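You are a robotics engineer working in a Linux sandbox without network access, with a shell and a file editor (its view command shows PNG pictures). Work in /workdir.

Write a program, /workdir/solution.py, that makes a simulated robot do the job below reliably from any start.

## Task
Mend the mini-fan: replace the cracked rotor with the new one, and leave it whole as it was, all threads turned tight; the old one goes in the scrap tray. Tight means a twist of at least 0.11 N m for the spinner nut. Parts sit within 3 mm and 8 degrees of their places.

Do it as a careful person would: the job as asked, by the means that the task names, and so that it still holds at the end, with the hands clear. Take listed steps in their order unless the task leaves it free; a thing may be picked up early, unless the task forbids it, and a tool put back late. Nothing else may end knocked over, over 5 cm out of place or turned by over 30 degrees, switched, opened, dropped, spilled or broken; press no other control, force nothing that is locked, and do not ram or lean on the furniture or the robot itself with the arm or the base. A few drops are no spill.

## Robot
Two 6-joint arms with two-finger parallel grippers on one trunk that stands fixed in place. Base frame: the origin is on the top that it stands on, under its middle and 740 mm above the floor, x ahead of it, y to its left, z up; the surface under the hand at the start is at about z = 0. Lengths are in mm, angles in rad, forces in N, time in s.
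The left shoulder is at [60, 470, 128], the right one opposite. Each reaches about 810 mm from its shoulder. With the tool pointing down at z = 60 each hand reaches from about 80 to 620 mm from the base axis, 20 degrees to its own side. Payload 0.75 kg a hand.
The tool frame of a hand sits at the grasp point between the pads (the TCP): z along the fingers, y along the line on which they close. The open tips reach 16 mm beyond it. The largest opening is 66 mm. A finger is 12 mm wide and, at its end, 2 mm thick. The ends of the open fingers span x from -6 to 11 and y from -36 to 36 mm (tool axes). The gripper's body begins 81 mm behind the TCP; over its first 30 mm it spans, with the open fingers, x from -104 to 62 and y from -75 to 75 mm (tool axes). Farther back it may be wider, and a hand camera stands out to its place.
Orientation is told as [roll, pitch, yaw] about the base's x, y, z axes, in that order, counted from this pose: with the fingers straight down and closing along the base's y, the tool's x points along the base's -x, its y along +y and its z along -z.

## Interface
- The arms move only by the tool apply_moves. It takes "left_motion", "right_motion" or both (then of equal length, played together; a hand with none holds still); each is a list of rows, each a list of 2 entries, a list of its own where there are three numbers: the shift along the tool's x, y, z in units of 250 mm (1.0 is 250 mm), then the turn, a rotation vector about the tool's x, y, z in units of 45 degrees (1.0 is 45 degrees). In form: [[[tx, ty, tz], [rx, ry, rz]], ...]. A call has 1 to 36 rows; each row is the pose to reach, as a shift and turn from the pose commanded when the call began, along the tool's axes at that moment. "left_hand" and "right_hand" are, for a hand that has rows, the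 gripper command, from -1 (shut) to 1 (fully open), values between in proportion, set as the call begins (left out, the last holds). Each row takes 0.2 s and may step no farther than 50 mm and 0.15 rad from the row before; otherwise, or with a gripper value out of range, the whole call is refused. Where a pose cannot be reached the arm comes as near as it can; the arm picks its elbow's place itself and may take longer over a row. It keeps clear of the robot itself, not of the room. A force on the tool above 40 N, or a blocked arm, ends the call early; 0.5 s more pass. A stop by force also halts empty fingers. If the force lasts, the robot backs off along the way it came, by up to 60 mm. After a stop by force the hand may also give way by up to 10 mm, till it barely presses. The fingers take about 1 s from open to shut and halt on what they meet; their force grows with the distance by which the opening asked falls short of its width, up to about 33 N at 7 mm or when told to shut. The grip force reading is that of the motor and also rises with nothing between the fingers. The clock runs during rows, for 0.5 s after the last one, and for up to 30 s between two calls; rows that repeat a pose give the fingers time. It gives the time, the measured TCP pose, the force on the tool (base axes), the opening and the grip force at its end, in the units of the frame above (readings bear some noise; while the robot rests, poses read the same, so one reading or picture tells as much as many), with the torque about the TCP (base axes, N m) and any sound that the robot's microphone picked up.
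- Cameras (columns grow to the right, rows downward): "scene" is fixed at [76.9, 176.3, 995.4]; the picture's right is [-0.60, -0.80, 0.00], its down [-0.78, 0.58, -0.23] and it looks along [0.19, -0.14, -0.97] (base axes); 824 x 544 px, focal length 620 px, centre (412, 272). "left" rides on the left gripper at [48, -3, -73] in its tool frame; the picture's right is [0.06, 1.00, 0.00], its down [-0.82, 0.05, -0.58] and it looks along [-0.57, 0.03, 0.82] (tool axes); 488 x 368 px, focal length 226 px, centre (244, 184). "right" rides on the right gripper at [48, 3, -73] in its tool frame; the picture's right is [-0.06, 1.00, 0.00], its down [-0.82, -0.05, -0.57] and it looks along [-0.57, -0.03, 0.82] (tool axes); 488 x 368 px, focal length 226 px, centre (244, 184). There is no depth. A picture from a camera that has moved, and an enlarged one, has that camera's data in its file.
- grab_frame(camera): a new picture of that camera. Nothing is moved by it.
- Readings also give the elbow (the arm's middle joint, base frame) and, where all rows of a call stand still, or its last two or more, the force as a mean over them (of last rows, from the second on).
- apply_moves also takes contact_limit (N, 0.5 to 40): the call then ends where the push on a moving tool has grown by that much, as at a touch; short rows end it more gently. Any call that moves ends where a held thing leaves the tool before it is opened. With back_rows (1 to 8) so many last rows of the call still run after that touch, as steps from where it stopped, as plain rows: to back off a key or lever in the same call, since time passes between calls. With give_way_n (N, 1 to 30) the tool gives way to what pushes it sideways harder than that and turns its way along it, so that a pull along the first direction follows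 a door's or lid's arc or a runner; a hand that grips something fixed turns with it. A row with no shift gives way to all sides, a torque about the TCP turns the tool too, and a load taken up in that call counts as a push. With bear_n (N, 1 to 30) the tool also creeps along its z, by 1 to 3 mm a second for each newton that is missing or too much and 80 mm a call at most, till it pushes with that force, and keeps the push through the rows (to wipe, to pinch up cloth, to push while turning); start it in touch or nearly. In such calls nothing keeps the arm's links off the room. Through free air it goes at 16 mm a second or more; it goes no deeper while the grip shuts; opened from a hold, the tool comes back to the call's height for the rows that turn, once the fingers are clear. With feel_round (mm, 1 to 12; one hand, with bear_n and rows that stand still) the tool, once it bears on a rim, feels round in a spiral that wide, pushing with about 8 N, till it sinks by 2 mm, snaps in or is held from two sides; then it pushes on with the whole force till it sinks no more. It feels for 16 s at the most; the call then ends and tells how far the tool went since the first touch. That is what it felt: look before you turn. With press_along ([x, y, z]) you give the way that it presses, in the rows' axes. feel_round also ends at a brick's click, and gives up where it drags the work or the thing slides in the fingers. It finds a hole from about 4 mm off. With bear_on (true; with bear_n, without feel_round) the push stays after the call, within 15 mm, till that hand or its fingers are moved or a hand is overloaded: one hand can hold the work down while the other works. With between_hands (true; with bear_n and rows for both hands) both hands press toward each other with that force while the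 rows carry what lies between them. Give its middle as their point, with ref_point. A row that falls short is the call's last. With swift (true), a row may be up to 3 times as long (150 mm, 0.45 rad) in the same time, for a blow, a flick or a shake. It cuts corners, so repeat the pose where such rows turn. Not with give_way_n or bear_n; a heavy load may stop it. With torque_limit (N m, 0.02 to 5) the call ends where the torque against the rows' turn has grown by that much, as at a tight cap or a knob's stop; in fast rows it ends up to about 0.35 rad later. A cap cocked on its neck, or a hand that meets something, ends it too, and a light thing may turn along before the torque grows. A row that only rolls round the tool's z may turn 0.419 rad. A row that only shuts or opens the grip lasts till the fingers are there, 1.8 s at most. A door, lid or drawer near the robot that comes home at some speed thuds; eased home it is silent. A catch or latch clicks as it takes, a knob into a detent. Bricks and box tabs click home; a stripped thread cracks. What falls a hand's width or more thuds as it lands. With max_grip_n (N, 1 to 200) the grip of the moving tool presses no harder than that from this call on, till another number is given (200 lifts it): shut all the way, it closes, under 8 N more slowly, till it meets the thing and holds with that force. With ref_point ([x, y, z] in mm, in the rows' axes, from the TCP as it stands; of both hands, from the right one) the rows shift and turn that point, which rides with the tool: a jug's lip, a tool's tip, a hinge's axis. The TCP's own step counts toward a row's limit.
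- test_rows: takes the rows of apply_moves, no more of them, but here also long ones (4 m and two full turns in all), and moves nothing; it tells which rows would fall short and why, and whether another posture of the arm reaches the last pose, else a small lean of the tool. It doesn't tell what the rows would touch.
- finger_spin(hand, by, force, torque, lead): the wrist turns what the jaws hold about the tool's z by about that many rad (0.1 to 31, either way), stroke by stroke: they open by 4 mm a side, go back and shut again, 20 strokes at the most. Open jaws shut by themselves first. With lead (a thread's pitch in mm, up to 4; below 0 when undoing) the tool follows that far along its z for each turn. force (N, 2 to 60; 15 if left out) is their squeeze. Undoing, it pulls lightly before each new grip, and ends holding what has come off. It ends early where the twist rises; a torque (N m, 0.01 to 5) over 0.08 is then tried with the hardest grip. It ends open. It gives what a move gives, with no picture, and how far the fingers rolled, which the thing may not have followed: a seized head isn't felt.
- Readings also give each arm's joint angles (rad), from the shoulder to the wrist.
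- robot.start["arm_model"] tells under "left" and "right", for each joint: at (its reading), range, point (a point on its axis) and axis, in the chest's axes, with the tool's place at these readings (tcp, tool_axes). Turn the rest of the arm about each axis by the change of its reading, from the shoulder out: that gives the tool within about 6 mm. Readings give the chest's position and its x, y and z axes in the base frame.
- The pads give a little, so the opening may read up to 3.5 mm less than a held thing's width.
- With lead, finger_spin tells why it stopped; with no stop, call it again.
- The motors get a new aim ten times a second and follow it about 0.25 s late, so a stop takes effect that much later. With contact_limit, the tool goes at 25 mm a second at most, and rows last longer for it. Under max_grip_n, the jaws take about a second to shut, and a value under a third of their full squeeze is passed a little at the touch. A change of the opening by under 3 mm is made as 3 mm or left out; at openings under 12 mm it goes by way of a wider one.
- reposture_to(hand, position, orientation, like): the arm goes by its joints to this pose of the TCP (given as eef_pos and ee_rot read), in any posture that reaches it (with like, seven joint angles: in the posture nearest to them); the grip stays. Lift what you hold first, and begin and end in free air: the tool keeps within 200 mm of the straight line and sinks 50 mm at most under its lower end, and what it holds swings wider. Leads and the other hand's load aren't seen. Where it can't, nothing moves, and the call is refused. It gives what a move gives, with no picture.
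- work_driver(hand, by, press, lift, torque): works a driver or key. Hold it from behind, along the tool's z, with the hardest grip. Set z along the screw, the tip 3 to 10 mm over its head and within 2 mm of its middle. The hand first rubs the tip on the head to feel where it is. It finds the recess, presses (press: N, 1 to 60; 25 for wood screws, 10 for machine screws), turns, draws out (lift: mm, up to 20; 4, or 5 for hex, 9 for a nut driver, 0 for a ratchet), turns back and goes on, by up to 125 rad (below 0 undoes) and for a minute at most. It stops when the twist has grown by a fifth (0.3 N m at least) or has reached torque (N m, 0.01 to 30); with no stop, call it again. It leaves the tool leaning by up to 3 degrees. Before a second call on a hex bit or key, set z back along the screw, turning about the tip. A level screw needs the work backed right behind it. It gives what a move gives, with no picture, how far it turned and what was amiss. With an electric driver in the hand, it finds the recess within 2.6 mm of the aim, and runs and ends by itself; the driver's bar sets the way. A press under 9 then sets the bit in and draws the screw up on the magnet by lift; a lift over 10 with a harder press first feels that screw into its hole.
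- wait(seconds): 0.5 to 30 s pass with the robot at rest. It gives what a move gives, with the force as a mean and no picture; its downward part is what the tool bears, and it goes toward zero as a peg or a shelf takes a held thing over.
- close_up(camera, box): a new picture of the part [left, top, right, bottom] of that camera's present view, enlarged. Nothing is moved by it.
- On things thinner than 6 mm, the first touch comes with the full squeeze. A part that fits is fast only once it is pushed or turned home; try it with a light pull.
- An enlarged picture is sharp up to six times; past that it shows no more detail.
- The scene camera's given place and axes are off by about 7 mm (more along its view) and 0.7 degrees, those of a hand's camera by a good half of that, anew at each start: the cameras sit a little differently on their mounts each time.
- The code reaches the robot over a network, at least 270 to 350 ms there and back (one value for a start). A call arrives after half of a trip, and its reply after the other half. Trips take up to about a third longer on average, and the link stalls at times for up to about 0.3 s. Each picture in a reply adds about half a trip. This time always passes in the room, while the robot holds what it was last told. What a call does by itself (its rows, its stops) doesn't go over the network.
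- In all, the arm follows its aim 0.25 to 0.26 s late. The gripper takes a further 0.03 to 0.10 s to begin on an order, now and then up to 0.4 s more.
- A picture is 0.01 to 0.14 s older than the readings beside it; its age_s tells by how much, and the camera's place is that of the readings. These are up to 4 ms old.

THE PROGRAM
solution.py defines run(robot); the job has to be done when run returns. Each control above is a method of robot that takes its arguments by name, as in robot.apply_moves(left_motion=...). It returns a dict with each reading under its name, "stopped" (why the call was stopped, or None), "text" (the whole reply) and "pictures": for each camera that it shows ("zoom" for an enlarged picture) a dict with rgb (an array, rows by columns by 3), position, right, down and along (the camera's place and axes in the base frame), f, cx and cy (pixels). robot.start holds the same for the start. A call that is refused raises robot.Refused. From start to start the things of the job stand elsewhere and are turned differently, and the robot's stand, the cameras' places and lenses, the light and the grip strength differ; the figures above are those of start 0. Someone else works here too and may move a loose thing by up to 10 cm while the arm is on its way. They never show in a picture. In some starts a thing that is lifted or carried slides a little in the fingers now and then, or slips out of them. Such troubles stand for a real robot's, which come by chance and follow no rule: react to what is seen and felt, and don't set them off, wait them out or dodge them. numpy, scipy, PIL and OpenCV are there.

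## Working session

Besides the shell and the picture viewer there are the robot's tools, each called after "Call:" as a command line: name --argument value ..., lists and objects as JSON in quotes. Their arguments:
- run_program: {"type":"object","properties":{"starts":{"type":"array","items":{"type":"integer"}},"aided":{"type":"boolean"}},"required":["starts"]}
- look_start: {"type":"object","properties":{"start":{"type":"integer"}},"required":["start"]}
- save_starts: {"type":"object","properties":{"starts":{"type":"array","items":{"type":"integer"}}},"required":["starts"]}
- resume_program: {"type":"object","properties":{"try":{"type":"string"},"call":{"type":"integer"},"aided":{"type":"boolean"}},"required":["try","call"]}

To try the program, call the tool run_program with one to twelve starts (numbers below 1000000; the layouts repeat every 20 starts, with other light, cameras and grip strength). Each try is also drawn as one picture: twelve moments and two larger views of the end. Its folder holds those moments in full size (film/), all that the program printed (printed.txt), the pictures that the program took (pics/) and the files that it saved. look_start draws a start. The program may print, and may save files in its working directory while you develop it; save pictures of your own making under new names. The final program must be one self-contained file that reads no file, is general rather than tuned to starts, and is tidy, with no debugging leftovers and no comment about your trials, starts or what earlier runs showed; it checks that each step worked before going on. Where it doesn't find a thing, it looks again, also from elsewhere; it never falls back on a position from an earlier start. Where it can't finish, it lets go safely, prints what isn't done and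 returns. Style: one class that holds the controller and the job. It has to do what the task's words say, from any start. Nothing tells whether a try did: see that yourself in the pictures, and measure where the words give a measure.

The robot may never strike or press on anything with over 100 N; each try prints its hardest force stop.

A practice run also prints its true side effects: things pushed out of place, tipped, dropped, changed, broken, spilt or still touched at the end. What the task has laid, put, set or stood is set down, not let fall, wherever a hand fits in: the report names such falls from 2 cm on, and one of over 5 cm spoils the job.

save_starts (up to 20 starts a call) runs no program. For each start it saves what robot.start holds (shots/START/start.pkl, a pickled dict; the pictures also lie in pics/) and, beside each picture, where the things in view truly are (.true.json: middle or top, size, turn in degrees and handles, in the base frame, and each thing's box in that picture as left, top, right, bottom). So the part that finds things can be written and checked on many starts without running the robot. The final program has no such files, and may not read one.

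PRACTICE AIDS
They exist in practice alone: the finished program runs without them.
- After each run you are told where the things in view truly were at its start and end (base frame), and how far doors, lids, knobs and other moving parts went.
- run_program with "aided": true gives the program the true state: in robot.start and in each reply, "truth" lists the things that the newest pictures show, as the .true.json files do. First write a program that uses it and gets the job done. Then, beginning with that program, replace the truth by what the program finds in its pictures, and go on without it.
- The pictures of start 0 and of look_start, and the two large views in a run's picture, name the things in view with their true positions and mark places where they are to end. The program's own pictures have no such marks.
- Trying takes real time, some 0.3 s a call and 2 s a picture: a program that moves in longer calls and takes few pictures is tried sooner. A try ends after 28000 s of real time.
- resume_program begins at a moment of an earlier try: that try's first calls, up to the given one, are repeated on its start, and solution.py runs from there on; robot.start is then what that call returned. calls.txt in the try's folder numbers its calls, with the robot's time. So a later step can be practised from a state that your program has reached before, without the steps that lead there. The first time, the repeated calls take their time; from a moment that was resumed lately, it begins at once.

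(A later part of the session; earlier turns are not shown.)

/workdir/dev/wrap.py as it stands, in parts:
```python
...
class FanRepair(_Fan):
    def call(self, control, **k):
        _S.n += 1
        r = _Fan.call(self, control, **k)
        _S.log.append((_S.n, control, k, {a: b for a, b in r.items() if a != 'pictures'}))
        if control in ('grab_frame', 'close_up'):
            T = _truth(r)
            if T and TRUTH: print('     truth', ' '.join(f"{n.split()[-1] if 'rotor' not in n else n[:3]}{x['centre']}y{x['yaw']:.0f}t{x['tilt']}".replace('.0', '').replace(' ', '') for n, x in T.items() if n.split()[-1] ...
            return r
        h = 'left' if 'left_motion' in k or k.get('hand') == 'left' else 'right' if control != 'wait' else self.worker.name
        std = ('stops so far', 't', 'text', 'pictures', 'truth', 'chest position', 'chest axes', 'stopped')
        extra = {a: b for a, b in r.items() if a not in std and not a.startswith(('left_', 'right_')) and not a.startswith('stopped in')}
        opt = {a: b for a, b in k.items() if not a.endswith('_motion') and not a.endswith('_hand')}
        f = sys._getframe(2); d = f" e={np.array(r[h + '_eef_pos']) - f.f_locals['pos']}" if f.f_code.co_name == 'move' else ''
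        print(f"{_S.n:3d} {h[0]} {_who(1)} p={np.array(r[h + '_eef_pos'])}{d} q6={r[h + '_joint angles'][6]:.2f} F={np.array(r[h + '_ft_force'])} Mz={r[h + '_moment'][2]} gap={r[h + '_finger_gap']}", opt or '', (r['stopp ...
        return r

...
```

Call:
run_program --starts '[0]' --aided true

```text
start 0: the program ran to its end; ended at 341 s after 187 calls; force stops 0; side effects: fan body is still touched; picture: runs/017_start0/film.png
truly, at the start (base frame, mm): new rotor middle [308.0, 278.0, 20.0], turned 173.0 degrees; brass collar middle [355.0, 90.0, 92.0], turned -90.0 degrees; spinner nut middle [355.0, 90.0, 104.0], turned -90.0 degrees; fan guard middle [355.0, 90.0, 110.0], turned -90.0 degrees; cracked rotor middle [358.0, 90.0, 76.0], turned -90.0 degrees; scrap tray top [355.0, -175.0, 12.0], turned -90.0 degrees; mini-fan middle [355.0, 90.0, 57.0], turned -90.0 degrees; scrap tray middle [355.0, -175.0, 22.0], turned -90.0 degrees; brown project board middle [355.0, 80.0, 11.0], turned -90.0 degrees; leaflet middle [615.0, 80.0, 133.0], turned -90.0 degrees
truly, at the end (base frame, mm): new rotor middle [309.0, 279.0, 20.0], turned 173.0 degrees; brass collar middle [179.0, 156.0, 4.0], turned -89.0 degrees; spinner nut middle [234.0, 190.0, 16.0], turned -156.0 degrees; fan guard middle [113.0, 259.0, 21.0], turned -90.0 degrees; cracked rotor middle [127.0, -32.0, 12.0], turned -93.0 degrees; scrap tray top [355.0, -174.0, 12.0], turned -90.0 degrees; mini-fan middle [355.0, 91.0, 57.0], turned -90.0 degrees; brown project board middle [355.0, 81.0, 11.0], turned -90.0 degrees; scrap tray middle [355.0, -174.0, 22.0], turned -90.0 degrees; leaflet middle [615.0, 80.0, 133.0], turned -90.0 degrees
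 move<grasp<lift_off p=[356.9  92.4  93.2] e=[-0.7 -0.2 -1.6] q6=0.90 F=[ 1.2 -0.6  2.5] Mz=-0.01 gap=51.9   {"left joints allow a turn about the tool's z of": [3.84, -2.094]}
176 l move<grasp<lift_off p=[357.4  94.3  93.5] e=[-0.2  1.7 -1.3] q6=0.91 F=[-3.1  4.6 -1.1] Mz=-0.02 gap=51.9   {"left joints allow a turn about the tool's z of": [3.84, -2.094]}
177 l set_gap<grasp<lift_off p=[356.6  93.4  93.4] q6=0.91 F=[-2.4  3.1  1. ] Mz=0.01 gap=36.9   {"left joints allow a turn about the tool's z of": [3.84, -2.094]}
178 l set_gap<grasp<lift_off p=[356.8  93.3  93.4] q6=0.91 F=[-2.1  2.6 -0.4] Mz=-0.02 gap=36.9   {"left joints allow a turn about the tool's z of": [3.84, -2.094]}
179 l move<reach<lift_off p=[355.8  94.4 144.4] e=[-1.   1.1 -3. ] q6=0.91 F=[-0.5  0.6 -1.9] Mz=-0.02 gap=36.9   {"left joints allow a turn about the tool's z of": [3.84, -2.094]}
180 l move<reach<travel p=[356.1  93.9 148.2] e=[ 0.3 -0.5 -0.7] q6=0.91 F=[ 0.4  0.3 -3.5] Mz=0.0 gap=36.9   {"left joints allow a turn about the tool's z of": [3.84, -2.094]}
181 l move<reach<travel p=[128.1 -30.2 147.8] e=[-0.6 -0.1 -1.1] q6=1.44 F=[-1.   6.2 -0.8] Mz=-0.02 gap=36.7   {"left joints allow a turn about the tool's z of": [4.363, -1.571]}
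182 l move<reach<travel p=[128.9 -31.6  62.4] e=[ 0.2 -1.5  1.3] q6=1.44 F=[-0.5 -0.8  1.6] Mz=0.01 gap=36.7   {"left joints allow a turn about the tool's z of": [4.363, -1.571]}
     truth new[309,279,20]y173t0 guard[113,259,21]y-90t0 cra[129,-35,47]y-92t1 mini-fan[355,91,57]y-90t0
     fit#183 HUB s=0.80/139 pos=[128.8 -31.4  55.4] d=[0.6 0.1 0. ] ax=[-0.9  0.1] tool=[0.1 0.  6.9] lean=[0.4 0.4]
184 l move<touch_down<park p=[127.7 -30.7  50.9] e=[-0.5 -0.5 -0.1] q6=1.43 F=[ 0.2  1.4 -0.4] Mz=0.01 gap=36.7 {'contact_limit': 8}  {"left joints allow a turn about the tool's z of": [4.363, -1.571]}
185 l move<touch_down<park p=[127.9 -28.3  28.9] e=[-0.3  1.9 13.9] q6=1.43 F=[-1.   6.  -0.7] Mz=0.02 gap=36.7 {'contact_limit': 4} stopped in row 12 (left hand): the force on the tool changed by as much as was asked; the commanded pose now l {"left joints allow a turn about the tool's z of": [4.363, -1.571]}
186 l set_gap<release<park p=[128.  -28.5  29.2] q6=1.43 F=[-0.2  1.2  0.1] Mz=0.02 gap=49.8   {"left joints allow a turn about the tool's z of": [4.363, -1.571]}
187 l move<reach<release p=[127.4 -27.3  47.7] e=[-0.6  1.3 -2.7] q6=1.43 F=[ 0.1 -0.2 -2.4] Mz=0.03 gap=49.8   {"left joints allow a turn about the tool's z of": [4.363, -1.571]}
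calls 187 t 340.9
```

```bash
cd /workdir && sed -i "s/and not a.startswith('stopped in')}/and not a.startswith('stopped in') and 'joints allow' not in a}/" dev/wrap.py && sed -i 's/{"\(left\|right\) joints allow[^}]*}//' runs/017_start0/printed.txt && head -100 runs/017_start0/printed.txt | cut -c1-175
```

```text
==== survey from call 0 t=0.0
  1 l move<reach<calibrate p=[129.1 290.3 203.5] e=[-0.9  0.3  3.5] q6=1.21 F=[ 0.4 -3.5  2.8] Mz=-0.02 gap=65.9   
     truth new[308,278,20]y173t0 collar[355,90,92]y-90t0 nut[355,90,104]y-90t0 guard[355,90,110]y-90t0 cra[358,90,76]y-90t0 mini-fan[355,90,57]y-90t0
     fit#2 fingers s=0.97/113 pos=[129.3 293.9 205.2] d=[0.5 3.7 1.9] ax=[ 0.7 -0.9] tool=[-0.5  3.7 -2. ] lean=[-0.  0.]
  3 r move<reach<calibrate p=[ 128.1 -290.5  203.4] e=[-1.9 -0.5  3.4] q6=1.22 F=[2.  4.2 2.1] Mz=0.02 gap=65.9   
     truth new[308,278,20]y173t0 collar[355,90,92]y-90t0 nut[355,90,104]y-90t0 guard[355,90,110]y-90t0 cra[358,90,76]y-90t0 mini-fan[355,90,57]y-90t0
     fit#4 fingers s=0.85/100 pos=[ 127.3 -287.1  203.4] d=[-0.7  3.4 -0. ] ax=[0.9 1. ] tool=[0.7 3.4 0.1] lean=[ 0.  -0.3]
     truth new[308,278,20]y173t0 collar[355,90,92]y-90t0 nut[355,90,104]y-90t0 guard[355,90,110]y-90t0 cra[358,90,76]y-90t0 mini-fan[355,90,57]y-90t0
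     truth new[308,278,20]y173t0 collar[355,90,92]y-90t0 nut[355,90,104]y-90t0 guard[355,90,110]y-90t0 cra[358,90,76]y-90t0 mini-fan[355,90,57]y-90t0
     truth new[308,278,20]y173t0 guard[355,90,110]y-90t0 cra[358,90,76]y-90t0 mini-fan[355,90,57]y-90t0
  8 l set_gap<survey p=[128.5 291.  202.6] q6=1.21 F=[ 0.8 -2.5  0. ] Mz=0.02 gap=65.9   
  9 l move<reach<travel p=[349.8  89.8 156.8] e=[-1.  -0.6 -8.2] q6=0.92 F=[-3.7  5.3 -1. ] Mz=0.01 gap=65.9   
 10 l move<reach<travel p=[350.7  91.  161.6] e=[-0.1  0.6 -3.4] q6=0.91 F=[-0.3 -0.3 -2.3] Mz=0.01 gap=65.9   
     truth new[308,278,20]y173t0 guard[355,90,110]y-90t0 cra[358,90,76]y-90t0 mini-fan[355,90,57]y-90t0
     fit#11 GUARD s=0.87/458 pos=[356.5  92.2 129. ] d=[ 1.2 -0.7 -2. ] ax=[ 0.1 -1.2] tool=[-6.   1.1 32.5] lean=[ 0.2 -0.5]
 12 l move<reach<travel p=[359.   91.6 156.1] e=[1.  0.1 1.1] q6=0.90 F=[-4.5  4.3 -1.2] Mz=0.02 gap=65.9   
     truth new[308,278,20]y173t0 guard[355,90,110]y-90t0 cra[358,90,76]y-90t0 mini-fan[355,90,57]y-90t0
     fit#13 GUARD s=0.87/437 pos=[356.5  92.  129.1] d=[-0.   0.5  0.1] ax=[ 0. -0.] tool=[ 2.4  0.3 26.9] lean=[-0.1  0.1]
==== pass_new_rotor from call 13 t=19.9
==== steady_fan from call 13 t=19.9
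 14 r move<reach<steady_fan p=[ 357.9 -110.6  193. ] e=[ 1.4 -1.1 -4.1] q6=-1.67 F=[-2.9 -2.3 -1.1] Mz=-0.08 gap=44.1   
 15 r move<reach<steady_fan p=[357.1 -49.5 102. ] e=[ 0.6 -1.1 -2.9] q6=-1.95 F=[-2.3 -3.1  1.3] Mz=0.13 gap=44.1   
 16 r move<reach<steady_fan p=[357.7 -47.3 104.8] e=[ 1.2  1.1 -0.1] q6=-1.96 F=[ 3.5  2.6 -2. ] Mz=0.11 gap=44.1   
     truth new[308,278,20]y173t0 nut[355,90,104]y-90t0 guard[355,90,110]y-90t0 cra[358,90,76]y-90t0 mini-fan[355,90,57]y-90t0
     fit#17 PIVOT s=0.92/92 pos=[371.9  -2.4  87.2] d=[ 0.3 -2.9 -0.2] ax=[  0.5 -57.2] tool=[ -9.4 -13.3  47.4] lean=[32.2 -0.7]
 18 r move<reach<steady_fan p=[370.4 -27.1 107.5] e=[-1.5 -0.4 -2.1] q6=-1.85 F=[-3.6 -2.8 -0.1] Mz=-0.1 gap=44.1   
 19 r move<reach<steady_fan p=[372.9 -26.  109.2] e=[ 1.   0.7 -0.4] q6=-1.86 F=[ 0.4  0.2 -1.6] Mz=0.05 gap=44.1   
     truth new[308,278,20]y173t0 nut[355,90,104]y-90t0 guard[355,90,110]y-90t0 cra[358,90,76]y-90t0 mini-fan[355,90,57]y-90t0
     fit#20 PIVOT s=0.97/97 pos=[370.8  -3.8  85.1] d=[-0.1 -1.4 -0.2] ax=[  0.5 -57.2] tool=[ 7.5  2.8 31.5] lean=[33.8 -0.4]
 21 r move<reach<steady_fan p=[371.   -5.6  94.5] e=[0.2 0.5 0.8] q6=-1.88 F=[-2.6 -2.2  1.1] Mz=0.12 gap=44.1   
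 22 r set_gap<steady_fan p=[371.   -4.9  94.4] q6=-1.88 F=[-4.1 -6.4  1.3] Mz=0.1 gap=21.5   
 23 r set_gap<steady_fan p=[371.1  -4.8  94.3] q6=-1.88 F=[-4.  -5.3  2.2] Mz=0.13 gap=21.5   
==== remove_guard from call 23 t=39.1
 24 l move<reach<travel p=[358.4  92.7 161.4] e=[ 0.4  0.7 -1.7] q6=0.92 F=[ 0.4  0.3 -2.5] Mz=0.0 gap=65.9   
     truth new[308,278,20]y173t0 nut[355,90,104]y-90t0 guard[355,90,110]y-90t0 cra[359,90,76]y-90t0 mini-fan[355,90,57]y-90t0
     fit#25 GUARD s=0.86/440 pos=[356.9  91.8 128.7] d=[ 0.4 -0.2 -0.4] ax=[0. 0.] tool=[ 1.6 -0.8 32.7] lean=[-0.   0.3]
 26 l move<reach<travel p=[359.   91.1 158.1] e=[ 0.6 -0.8  3.4] q6=0.90 F=[ 3.9 -3.7  1.5] Mz=0.0 gap=65.9   
 27 l move<reach<travel p=[358.1  91.3 154.1] e=[-0.3 -0.6 -0.6] q6=0.91 F=[-1.6  2.5  0.3] Mz=0.0 gap=65.9   
     truth new[308,278,20]y173t0 nut[355,90,104]y-89t0 guard[355,90,110]y-89t0 cra[359,90,76]y-89t0 mini-fan[355,90,57]y-89t0
     fit#28 GUARD s=0.85/432 pos=[357.   92.1 128.9] d=[0.1 0.3 0.2] ax=[ 0. -0.] tool=[ 0.8  1.  25.1] lean=[-0.  -0.2]
 29 l set_gap<grasp<remove_guard p=[358.   91.4 153.6] q6=0.91 F=[-0.8 -0.1  0.3] Mz=0.0 gap=54.0   
 30 l move<reach<travel p=[358.6  90.9 150.1] e=[ 0.1 -1.2  0.2] q6=0.90 F=[ 1.1 -1.4  1.4] Mz=0.02 gap=54.0   
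     truth new[308,278,20]y173t0 nut[355,90,104]y-89t0 guard[355,90,110]y-89t0 cra[359,90,76]y-89t0 mini-fan[355,90,57]y-89t0
     fit#31 GUARD s=0.85/400 pos=[357.1  92.1 128.9] d=[ 0.2  0.  -0. ] ax=[-0.  0.] tool=[ 1.7  1.6 21. ] lean=[-0.2 -0.2]
 32 l move<grasp<remove_guard p=[359.5  92.9 137.9] e=[0.9 0.8 2.5] q6=0.90 F=[ 0.1 -0.9  2.9] Mz=0.02 gap=54.0   
 33 l move<grasp<remove_guard p=[358.2  92.  134.3] e=[-0.4 -0.1 -1.1] q6=0.90 F=[-1.8  1.7  0.2] Mz=-0.01 gap=54.0   
 34 l set_gap<grasp<remove_guard p=[357.7  92.3 134.1] q6=0.90 F=[-1.7  4.4  0.7] Mz=-0.06 gap=38.6   
 35 l set_gap<grasp<remove_guard p=[357.7  92.3 134.1] q6=0.90 F=[-2.4  4.9  1.6] Mz=-0.07 gap=38.6   
 36 l move<remove_guard p=[356.   92.7 139.5] e=[-1.7  0.4 -0.6] q6=0.90 F=[ 0.4 -0.3 -2.8] Mz=0.0 gap=38.6   
 37 r set_gap<ease_hold<remove_guard p=[370.1  -2.7  94. ] q6=-1.88 F=[-1.6  0.   1.9] Mz=0.11 gap=30.4   
 38 r set_gap<ease_hold<remove_guard p=[370.2  -2.5  94.1] q6=-1.88 F=[-0.7 -2.6  1.5] Mz=0.24 gap=21.5   
 39 r set_gap<ease_hold<remove_guard p=[370.2  -2.5  94. ] q6=-1.88 F=[-1.4 -3.3  2. ] Mz=0.19 gap=21.5   
 40 l move<reach<remove_guard p=[357.4  93.  168. ] e=[-0.3  0.7 -2.1] q6=0.90 F=[ 0.1 -0.8 -3.3] Mz=0.01 gap=38.6   
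     truth new[308,278,20]y173t0 nut[354,92,104]y-89t0 guard[355,92,144]y-89t1 cra[357,92,76]y-89t0 mini-fan[354,92,57]y-89t0
     fit#41 RIM s=0.59/106 pos=[355.6  93.3  91.4] d=[-1.6  1.1  0.1] ax=[-0.3 -0. ] tool=[ 1.  -0.3 76.7] lean=[1.  0.6]
 42 l move<reach<travel p=[358.1  92.6 173.2] e=[ 0.7 -0.4  1.7] q6=0.90 F=[-0.8  0.6 -2. ] Mz=0.03 gap=38.6   
 43 l move<reach<travel p=[117.2 264.2 174.6] e=[0.6 0.2 3.1] q6=1.32 F=[ 1.6 -3.3  0.6] Mz=0.01 gap=38.6   
 44 l move<reach<travel p=[117.3 263.8  75.4] e=[ 0.7 -0.2 -1.8] q6=1.31 F=[-0.8 -0.6  1.3] Mz=-0.01 gap=38.6   
     truth new[308,278,20]y173t0 nut[354,92,104]y-89t0 guard[114,260,52]y-90t0 cra[357,92,76]y-89t0 mini-fan[354,92,57]y-89t0
     fit#45 GUARD s=0.93/367 pos=[116.8 263.6  70.6] d=[ 0.1 -0.2  0.4] ax=[-0.6  0.2] tool=[0.3 0.  4.8] lean=[0.7 0.2]
 46 l move<touch_down<park p=[117.1 263.3  66.3] e=[ 0.6 -0.9 -0.5] q6=1.30 F=[-0.4 -0.2  1.9] Mz=0.0 gap=38.6 {'contact_limit': 8}  
 47 l move<touch_down<park p=[116.5 263.   44.7] e=[-0.  -1.2 13.9] q6=1.29 F=[-1.1  1.1  8. ] Mz=-0.01 gap=38.6 {'contact_limit': 4} stopped in row 11 (left hand): the force 
 48 l set_gap<release<park p=[116.6 263.   44.7] q6=1.29 F=[-0.2 -0.1  0.5] Mz=-0.03 gap=51.5   
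 49 l move<reach<release p=[116.4 263.2  70. ] e=[-0.5  0.3  1.8] q6=1.29 F=[ 0.1 -0.4 -2.1] Mz=-0.02 gap=51.5   
==== remove_nut from call 49 t=77.3
 50 l set_gap<over_shaft<remove_nut p=[116.2 262.8  70.7] q6=1.29 F=[-0.3  0.2 -1.6] Mz=-0.01 gap=43.5   
 51 l move<reach<travel p=[115.8 264.  139.3] e=[-0.4  1.2  0.3] q6=1.30 F=[-1.  -0.5 -1.9] Mz=0.0 gap=43.5   
 52 l move<reach<travel p=[353.8  91.1 132.8] e=[-1.4 -2.1 -7.2] q6=0.91 F=[-3.5  4.9 -1.3] Mz=0.02 gap=43.5   
 53 l move<reach<travel p=[356.2  92.  137.3] e=[ 1.  -1.2 -2.7] q6=0.92 F=[ 3.1 -4.2  0. ] Mz=0.01 gap=43.5   
     truth new[308,278,20]y173t0 nut[354,92,104]y-89t0 guard[113,259,21]y-90t0 cra[357,92,76]y-89t0 mini-fan[354,92,57]y-89t0
     fit#54 RIM s=0.99/162 pos=[355.2  93.9  91.7] d=[0.  0.7 0.3] ax=[0.1 0. ] tool=[ 0.7  1.8 45.7] lean=[0.  0.2]
     truth new[308,278,20]y173t0 collar[354,92,92]y-89t0 nut[354,92,104]y-89t0 guard[113,259,21]y-90t0 cra[357,92,76]y-89t0 mini-fan[354,92,57]y-89t0
     fit#55 NUT s=0.98/92 pos=[355.3  93.9 108.2] d=[ 0.1  0.  -0.1] ax=[0.1 0. ] tool=[ 0.7  1.8 29.3] lean=[-0.1  0.2]
 56 l set_gap<grasp<remove_nut p=[356.3  92.2 137.7] q6=0.92 F=[ 2.6 -2.9  0.7] Mz=0.02 gap=43.5   
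 57 l move<reach<travel p=[355.1  93.3 129.3] e=[-0.3 -0.6  0.1] q6=0.90 F=[ 4.1 -4.7  1.7] Mz=-0.01 gap=43.5   
     truth new[308,278,20]y173t0 collar[354,92,92]y-89t0 nut[354,92,104]y-89t0 guard[113,259,21]y-90t0 cra[357,92,76]y-89t0 mini-fan[354,92,57]y-89t0
     fit#58 NUT s=0.99/92 pos=[355.5  93.7 108. ] d=[ 0.1 -0.2 -0.2] ax=[ 0. -0.] tool=[-0.5  0.9 21.2] lean=[ 0.4 -0.3]
 59 l move<grasp<remove_nut p=[355.9  94.1 116.9] e=[0.4 0.4 2.4] q6=0.92 F=[0.9 0.9 1.3] Mz=-0.02 gap=43.5   
 60 l move<grasp<remove_nut p=[353.6  92.7 113.1] e=[-1.9 -1.  -1.4] q6=0.91 F=[-0.9  0.9  0. ] Mz=-0.01 gap=43.5   
 61 l move<grasp<remove_nut p=[354.4  94.2 114.6] e=[-1.1  0.5  0.1] q6=0.90 F=[-3.9  4.4 -1.1] Mz=0.0 gap=43.5   
 62 l set_gap<grasp<remove_nut p=[354.7  94.1 114.6] q6=0.90 F=[-3.7  2.   1. ] Mz=0.0 gap=28.9   
 63 l set_gap<grasp<remove_nut p=[354.7  94.  114.6] q6=0.90 F=[-4.1  2.3  0.4] Mz=0.04 gap=28.9   
 64 l roll<wind_to<remove_nut p=[355.3  93.8 115.3] q6=2.96 F=[-3.7  3.4 -0.9] Mz=-0.01 gap=28.9   
 65 l roll<wind_to<remove_nut p=[356.6  94.4 114.7] q6=0.43 F=[-0.5  0.8  1.6] Mz=0.0 gap=39.9   
 66 l set_gap<remove_nut p=[356.   93.7 114.5] q6=0.43 F=[0.  0.  2.2] Mz=-0.04 gap=28.9   
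 67 l set_gap<remove_nut p=[356.   93.6 114.5] q6=0.43 F=[-1.5 -0.4  2.8] Mz=-0.02 gap=28.9   
 68 l roll<wind_to<remove_nut p=[355.1  94.8 114.5] q6=2.96 F=[-2.   2.3  4.5] Mz=-0.05 gap=28.9   
 69 l roll<wind_to<remove_nut p=[356.4  94.2 114.3] q6=0.43 F=[ 0.4 -2.4  2.9] Mz=0.0 gap=39.9   
 70 l set_gap<remove_nut p=[355.9  93.7 114.2] q6=0.43 F=[-1.5 -0.7  2.5] Mz=0.04 gap=28.9   
 71 l set_gap<remove_nut p=[355.9  93.7 114.1] q6=0.43 F=[-1.1  0.8  0.6] Mz=0.02 gap=28.9   
 72 l roll<wind_to<remove_nut p=[355.1  94.5 114.1] q6=2.96 F=[-1.2 -0.3  1.9] Mz=-0.05 gap=28.9   
 73 l roll<wind_to<remove_nut p=[356.4  94.6 113.6] q6=0.43 F=[-1.5  2.1  0.9] Mz=0.01 gap=39.9   
 74 l set_gap<remove_nut p=[355.9  93.8 113.5] q6=0.43 F=[-1.4  1.1  0.8] Mz=0.0 gap=28.9   
 75 l set_gap<remove_nut p=[355.9  93.8 113.5] q6=0.43 F=[-2.   1.   1.3] Mz=-0.03 gap=28.9   
 76 l roll<wind_to<remove_nut p=[355.6  94.  113.5] q6=2.96 F=[-2.6  2.6  2.6] Mz=-0.09 gap=28.9   
 77 l roll<wind_to<remove_nut p=[356.6  94.2 113.5] q6=0.42 F=[-2.7  1.6 -0.7] Mz=-0.01 gap=39.7   
 78 l set_gap<remove_nut p=[356.   93.6 113.5] q6=0.42 F=[-1.4  0.9  1.8] Mz=0.01 gap=28.9   
 79 l set_gap<remove_nut p=[356.   93.6 113.5] q6=0.42 F=[-1.6  1.8  0.5] Mz=-0.01 gap=28.9   
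 80 l roll<wind_to<remove_nut p=[355.4  94.2 113.3] q6=2.96 F=[ 1.7 -1.6  5.8] Mz=-0.04 gap=28.9   
 81 l roll<wind_to<remove_nut p=[356.2  94.7 113.3] q6=0.43 F=[-3.4  2.9 -0.8] Mz=0.01 gap=39.7   
```

```bash
cd /workdir && stat -c '%y %n' runs/015_start3/film.png dev/e13.py runs/016_*/film.png runs/017_start0/{solution.py,state_*,dbg.pkl,film.png} solution.py | sort | cut -c12-19,36-; sed -n '150,215p' runs/017_start0/printed.txt | cut -c1-175
```

```text
00:00:00 runs/015_start3/film.png
00:00:00 runs/016_start0/film.png
00:00:00 runs/016_start1/film.png
00:00:00 runs/016_start11/film.png
00:00:00 runs/016_start16/film.png
00:00:00 runs/016_start18/film.png
00:00:00 runs/016_start19/film.png
00:00:00 runs/016_start2/film.png
00:00:00 runs/016_start4/film.png
00:00:00 runs/016_start5/film.png
00:00:00 runs/016_start6/film.png
00:00:00 runs/016_start7/film.png
00:00:00 runs/016_start9/film.png
00:00:00 runs/017_start0/film.png
20:50:09 dev/e13.py
21:08:51 solution.py
21:09:22 runs/017_start0/solution.py
21:09:23 runs/017_start0/state_survey.pkl
21:09:52 runs/017_start0/state_pass_new_rotor.pkl
21:09:52 runs/017_start0/state_steady_fan.pkl
21:10:19 runs/017_start0/state_remove_guard.pkl
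21:12:30 runs/017_start0/state_remove_nut.pkl
21:22:44 runs/017_start0/state_remove_collar.pkl
21:24:04 runs/017_start0/state_remove_old_rotor.pkl
21:25:32 runs/017_start0/state_end.pkl
21:25:32 runs/017_start0/dbg.pkl
131 l set_gap<remove_nut p=[356.4  93.9 112. ] q6=0.43 F=[-1.9  2.5  0.5] Mz=0.03 gap=28.9   
132 l roll<wind_to<remove_nut p=[356.3  93.8 111.9] q6=2.96 F=[-0.5  0.8  0.5] Mz=-0.03 gap=28.9   
133 l move<reach<remove_nut p=[356.5  94.5 135.1] e=[ 0.2  0.7 -1.8] q6=2.97 F=[ 0.9 -0.5 -2.7] Mz=-0.02 gap=28.9   
     truth new[309,279,20]y173t0 collar[355,91,92]y-90t0 nut[355,92,134]y-38t2 guard[113,259,21]y-90t0 cra[358,91,76]y-90t0 mini-fan[355,91,57]y-90t0
     fit#134 RIM s=0.98/152 pos=[355.1  94.3  91.6] d=[-0.1  0.4 -0.1] ax=[0.6 0.4] tool=[ 1.   1.8 43.5] lean=[-0.8 -1. ]
135 l move<reach<travel p=[234.9 188.1 141.1] e=[-0.3 -3.8  4.4] q6=1.03 F=[ 2.7 -4.   0.2] Mz=0.03 gap=28.9   
136 l move<reach<travel p=[234.7 193.   57.1] e=[-0.5  1.1 -1.5] q6=1.00 F=[ 0.1 -1.5  1.9] Mz=0.02 gap=28.9   
     truth new[309,279,20]y173t0 collar[355,91,92]y-90t0 nut[233,190,56]y-157t0 guard[113,259,21]y-90t0 cra[358,91,76]y-90t0 mini-fan[355,91,57]y-90t0
     fit#137 NUT s=0.96/74 pos=[234.5 193.   59.5] d=[-1.  -0.1  8.9] ax=[-0.9 -0.5] tool=[ 0.1 -0.  -2.6] lean=[1.1 0. ]
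138 l move<touch_down<park p=[236.2 192.3  39.6] e=[ 0.   0.3 -0. ] q6=0.98 F=[ 0.  -1.2  2. ] Mz=0.01 gap=28.9 {'contact_limit': 8}  
139 l move<touch_down<park p=[236.3 192.5  22.8] e=[ 0.1  0.5 19.2] q6=0.98 F=[ 1.7 -1.5  3.2] Mz=0.02 gap=28.9 {'contact_limit': 4} stopped in row 10 (left hand): the force o
140 l set_gap<release<park p=[236.  195.9  22.7] q6=0.98 F=[0.  3.7 3.8] Mz=-0.03 gap=41.2   
141 l move<reach<release p=[235.  194.3  48. ] e=[-1.6  1.7  1.7] q6=0.97 F=[-0.7 -0.2 -3.2] Mz=0.02 gap=41.8   
==== remove_collar from call 141 t=269.1
142 l set_gap<over_shaft<lift_off p=[235.  194.1  48.4] q6=0.97 F=[ 0.  -0.1 -2.3] Mz=0.02 gap=41.8   
143 l move<reach<travel p=[234.1 194.1 132.1] e=[-0.9  0.  -0.1] q6=0.98 F=[-0.1 -0.2 -3. ] Mz=-0.03 gap=41.8   
144 l move<reach<travel p=[356.3  95.  132.3] e=[ 0.7  0.4 -3.9] q6=0.90 F=[-4.6  4.3 -1.8] Mz=0.02 gap=41.8   
     truth new[309,279,20]y173t0 collar[355,91,92]y-90t0 nut[234,190,16]y-156t0 guard[113,259,21]y-90t0 cra[358,91,76]y-90t0 mini-fan[355,91,57]y-90t0
     fit#145 RIM s=0.96/158 pos=[356.3  93.1  91.7] d=[ 0.7 -1.5  0.2] ax=[-0.6 -0.3] tool=[-0.7 -2.3 40.5] lean=[1.2 0.2]
     truth new[309,279,20]y173t0 collar[355,91,92]y-90t0 guard[113,259,21]y-90t0 cra[358,91,76]y-90t0 mini-fan[355,91,57]y-90t0
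     fit#146 COLLAR s=0.92/109 pos=[355.9  92.9  94.3] d=[-0.  -0.  -0.1] ax=[-0.2 -0.1] tool=[-0.5 -2.3 38.1] lean=[1.4 0.1]
147 l set_gap<grasp<lift_off p=[356.6  94.9 132.5] q6=0.90 F=[-3.4  4.8 -1.2] Mz=-0.02 gap=41.8   
148 l move<reach<travel p=[359.3  92.2 115.2] e=[ 2.  -0.6 -0.1] q6=0.92 F=[ 0.3 -1.3  1.4] Mz=-0.04 gap=41.8   
149 l move<reach<travel p=[357.1  92.4 113.9] e=[-0.2 -0.4 -1.4] q6=0.91 F=[ 3.7 -5.   0.3] Mz=-0.03 gap=41.8   
     truth new[309,279,20]y173t0 collar[355,91,92]y-90t0 guard[113,259,21]y-90t0 cra[358,91,76]y-90t0 mini-fan[355,91,57]y-90t0
     fit#150 COLLAR s=0.93/111 pos=[356.2  93.1  94.2] d=[ 0.3  0.2 -0.1] ax=[-0.2 -0.3] tool=[ 0.8  0.7 19.6] lean=[ 0.2 -0.2]
151 l move<grasp<lift_off p=[357.3  92.7 103.9] e=[-0.3 -0.3 -0.3] q6=0.91 F=[ 0.5 -0.1  1.5] Mz=0.01 gap=41.8   
152 l set_gap<grasp<lift_off p=[357.   92.9 103.2] q6=0.91 F=[0.2 0.6 2.7] Mz=0.01 gap=24.9   
153 l set_gap<grasp<lift_off p=[357.   92.9 103.1] q6=0.91 F=[-0.4  1.   4.4] Mz=0.05 gap=24.9   
154 l move<reach<lift_off p=[355.8  94.2 130.7] e=[-1.2  1.3 -2.4] q6=0.91 F=[-0.6  0.1 -2.5] Mz=-0.01 gap=24.9   
155 l move<reach<travel p=[355.4  94.4 133.2] e=[-0.4  0.2 -1.1] q6=0.90 F=[-0.3 -0.6 -2.9] Mz=0.0 gap=24.9   
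156 l move<reach<travel p=[182.8 159.7 138.3] e=[-0.1 -2.3  4. ] q6=1.21 F=[ 2.7 -4.2  0.4] Mz=-0.01 gap=24.9   
157 l move<reach<travel p=[182.  161.8  46.8] e=[-0.9 -0.2 -0.1] q6=1.20 F=[-1.1 -0.8  1.1] Mz=-0.03 gap=24.9   
     truth new[309,279,20]y173t0 collar[179,158,36]y-89t1 nut[234,190,16]y-156t0 guard[113,259,21]y-90t0 cra[358,91,76]y-90t0 mini-fan[355,91,57]y-90t0
     fit#158 COLLAR s=0.96/96 pos=[181.5 162.1  37.6] d=[ 0.4  0.3 -0.4] ax=[-0.7 -0.1] tool=[0.6 0.  9.1] lean=[ 0.7 -0.1]
159 l move<touch_down<park p=[183.  162.   36.8] e=[ 0.4  0.3 -0.4] q6=1.19 F=[-0.5 -0.9  2.2] Mz=0.02 gap=24.9 {'contact_limit': 8}  
160 l move<touch_down<park p=[183.  160.5  15. ] e=[ 0.4 -1.2 13.8] q6=1.19 F=[-0.2 -0.1  2.5] Mz=0.0 gap=24.9 {'contact_limit': 4} stopped in row 11 (left hand): the force on
161 l set_gap<release<park p=[182.7 160.4  15. ] q6=1.19 F=[ 0.3  0.  -0.3] Mz=0.0 gap=37.8   
162 l move<reach<release p=[182.2 162.   37.3] e=[-0.9  1.3  2.3] q6=1.19 F=[-0.4 -0.3 -3.2] Mz=0.03 gap=37.8   
==== remove_old_rotor from call 162 t=300.2
163 l set_gap<over_shaft<lift_off p=[182.7 161.9  38. ] q6=1.19 F=[ 0.   0.1 -1.9] Mz=-0.02 gap=51.9   
164 l move<reach<travel p=[182.1 162.5 132.3] e=[-0.6  0.6 -0. ] q6=1.19 F=[ 0.3 -0.6 -2.9] Mz=0.0 gap=51.9   
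165 l move<reach<travel p=[355.8  92.8 131.5] e=[-0.1 -0.1 -4.8] q6=0.91 F=[-3.2  5.  -1.8] Mz=0.02 gap=51.9   
     truth new[309,279,20]y173t0 collar[179,156,4]y-89t0 nut[234,190,16]y-156t0 guard[113,259,21]y-90t0 cra[358,91,76]y-90t0 mini-fan[355,91,57]y-90t0
     fit#166 RIM s=0.98/167 pos=[356.2  92.5  91.8] d=[ 0.3 -0.4  0. ] ax=[-0. -0.] tool=[-0.8 -0.4 39.9] lean=[0.7 0.5]
     truth new[309,279,20]y173t0 guard[113,259,21]y-90t0 cra[358,91,76]y-90t0 mini-fan[355,91,57]y-90t0
     fit#167 HUB s=0.88/187 pos=[356.   92.4  86.5] d=[-0.1 -0.   0.1] ax=[ 0.1 -0. ] tool=[-0.6 -0.3 45.3] lean=[0.6 0.5]
168 l set_gap<grasp<lift_off p=[356.2  92.7 131.8] q6=0.91 F=[-2.9  3.2 -0.8] Mz=0.05 gap=51.9   
169 l move<reach<travel p=[358.5  90.8 107.5] e=[ 0.9 -1.6  0. ] q6=0.92 F=[0.7 0.8 1.7] Mz=0.04 gap=51.9   
170 l move<reach<travel p=[358.3  91.7 105.8] e=[ 0.7 -0.7 -1.7] q6=0.91 F=[ 3.3 -4.8  0.1] Mz=0.0 gap=51.9   
171 l move<reach<travel p=[355.6  93.2 106.2] e=[-2.   0.8 -1.3] q6=0.91 F=[ 3.7 -4.2 -0.3] Mz=-0.01 gap=51.9   
172 l move<reach<travel p=[357.7  92.8 109. ] e=[0.1 0.4 1.5] q6=0.91 F=[ 0.3 -0.6 -1.3] Mz=-0.02 gap=51.9   
     truth new[309,279,20]y173t0 guard[113,259,21]y-90t0 cra[358,91,76]y-90t0 mini-fan[355,91,57]y-90t0
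     fit#173 HUB s=0.82/173 pos=[356.   92.6  86.3] d=[-0.   0.2 -0.2] ax=[ 0.2 -0. ] tool=[ 1.8  0.4 23.1] lean=[-0.2  0.1]
174 l move<grasp<lift_off p=[357.5  91.3  96.2] e=[-0.1 -1.3  1.4] q6=0.91 F=[ 0.3 -0.4  1.6] Mz=0.02 gap=51.9   
175 l move<grasp<lift_off p=[356.9  92.4  93.2] e=[-0.7 -0.2 -1.6] q6=0.90 F=[ 1.2 -0.6  2.5] Mz=-0.01 gap=51.9   
176 l move<grasp<lift_off p=[357.4  94.3  93.5] e=[-0.2  1.7 -1.3] q6=0.91 F=[-3.1  4.6 -1.1] Mz=-0.02 gap=51.9   
177 l set_gap<grasp<lift_off p=[356.6  93.4  93.4] q6=0.91 F=[-2.4  3.1  1. ] Mz=0.01 gap=36.9   
178 l set_gap<grasp<lift_off p=[356.8  93.3  93.4] q6=0.91 F=[-2.1  2.6 -0.4] Mz=-0.02 gap=36.9   
179 l move<reach<lift_off p=[355.8  94.4 144.4] e=[-1.   1.1 -3. ] q6=0.91 F=[-0.5  0.6 -1.9] Mz=-0.02 gap=36.9   
180 l move<reach<travel p=[356.1  93.9 148.2] e=[ 0.3 -0.5 -0.7] q6=0.91 F=[ 0.4  0.3 -3.5] Mz=0.0 gap=36.9   
181 l move<reach<travel p=[128.1 -30.2 147.8] e=[-0.6 -0.1 -1.1] q6=1.44 F=[-1.   6.2 -0.8] Mz=-0.02 gap=36.7   
182 l move<reach<travel p=[128.9 -31.6  62.4] e=[ 0.2 -1.5  1.3] q6=1.44 F=[-0.5 -0.8  1.6] Mz=0.01 gap=36.7   
     truth new[309,279,20]y173t0 guard[113,259,21]y-90t0 cra[129,-35,47]y-92t1 mini-fan[355,91,57]y-90t0
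     fit#183 HUB s=0.80/139 pos=[128.8 -31.4  55.4] d=[0.6 0.1 0. ] ax=[-0.9  0.1] tool=[0.1 0.  6.9] lean=[0.4 0.4]
184 l move<touch_down<park p=[127.7 -30.7  50.9] e=[-0.5 -0.5 -0.1] q6=1.43 F=[ 0.2  1.4 -0.4] Mz=0.01 gap=36.7 {'contact_limit': 8}  
```

```bash
cd /workdir && ls && wc -l src/* dev/*.py
```

```text
dev
pics
runs
shots
solution.py
src
start0
    44 src/a_head.py
    81 src/b_models.py
   196 src/c_vision.py
    54 src/d_arm.py
   551 src/e_job.py
    14 dev/a1.py
    12 dev/a2.py
    22 dev/a3.py
    13 dev/a4.py
    29 dev/a5.py
    20 dev/b1.py
    38 dev/b2.py
     4 dev/b3.py
    14 dev/b4.py
    19 dev/b5.py
    13 dev/b6.py
     7 dev/b7.py
    18 dev/b8.py
    49 dev/base.py
    11 dev/build.py
    84 dev/ctl.py
    17 dev/e1.py
    10 dev/e10.py
    11 dev/e11.py
    14 dev/e12.py
    16 dev/e13.py
    18 dev/e2.py
    13 dev/e3.py
     9 dev/e4.py
     9 dev/e5.py
     9 dev/e6.py
    11 dev/e7.py
    10 dev/e8.py
    12 dev/e9.py
   119 dev/fit.py
    27 dev/kin.py
   112 dev/lib.py
    10 dev/sh.py
    12 dev/sh2.py
     9 dev/show.py
    32 dev/vis.py
    87 dev/wrap.py
  1860 total
```

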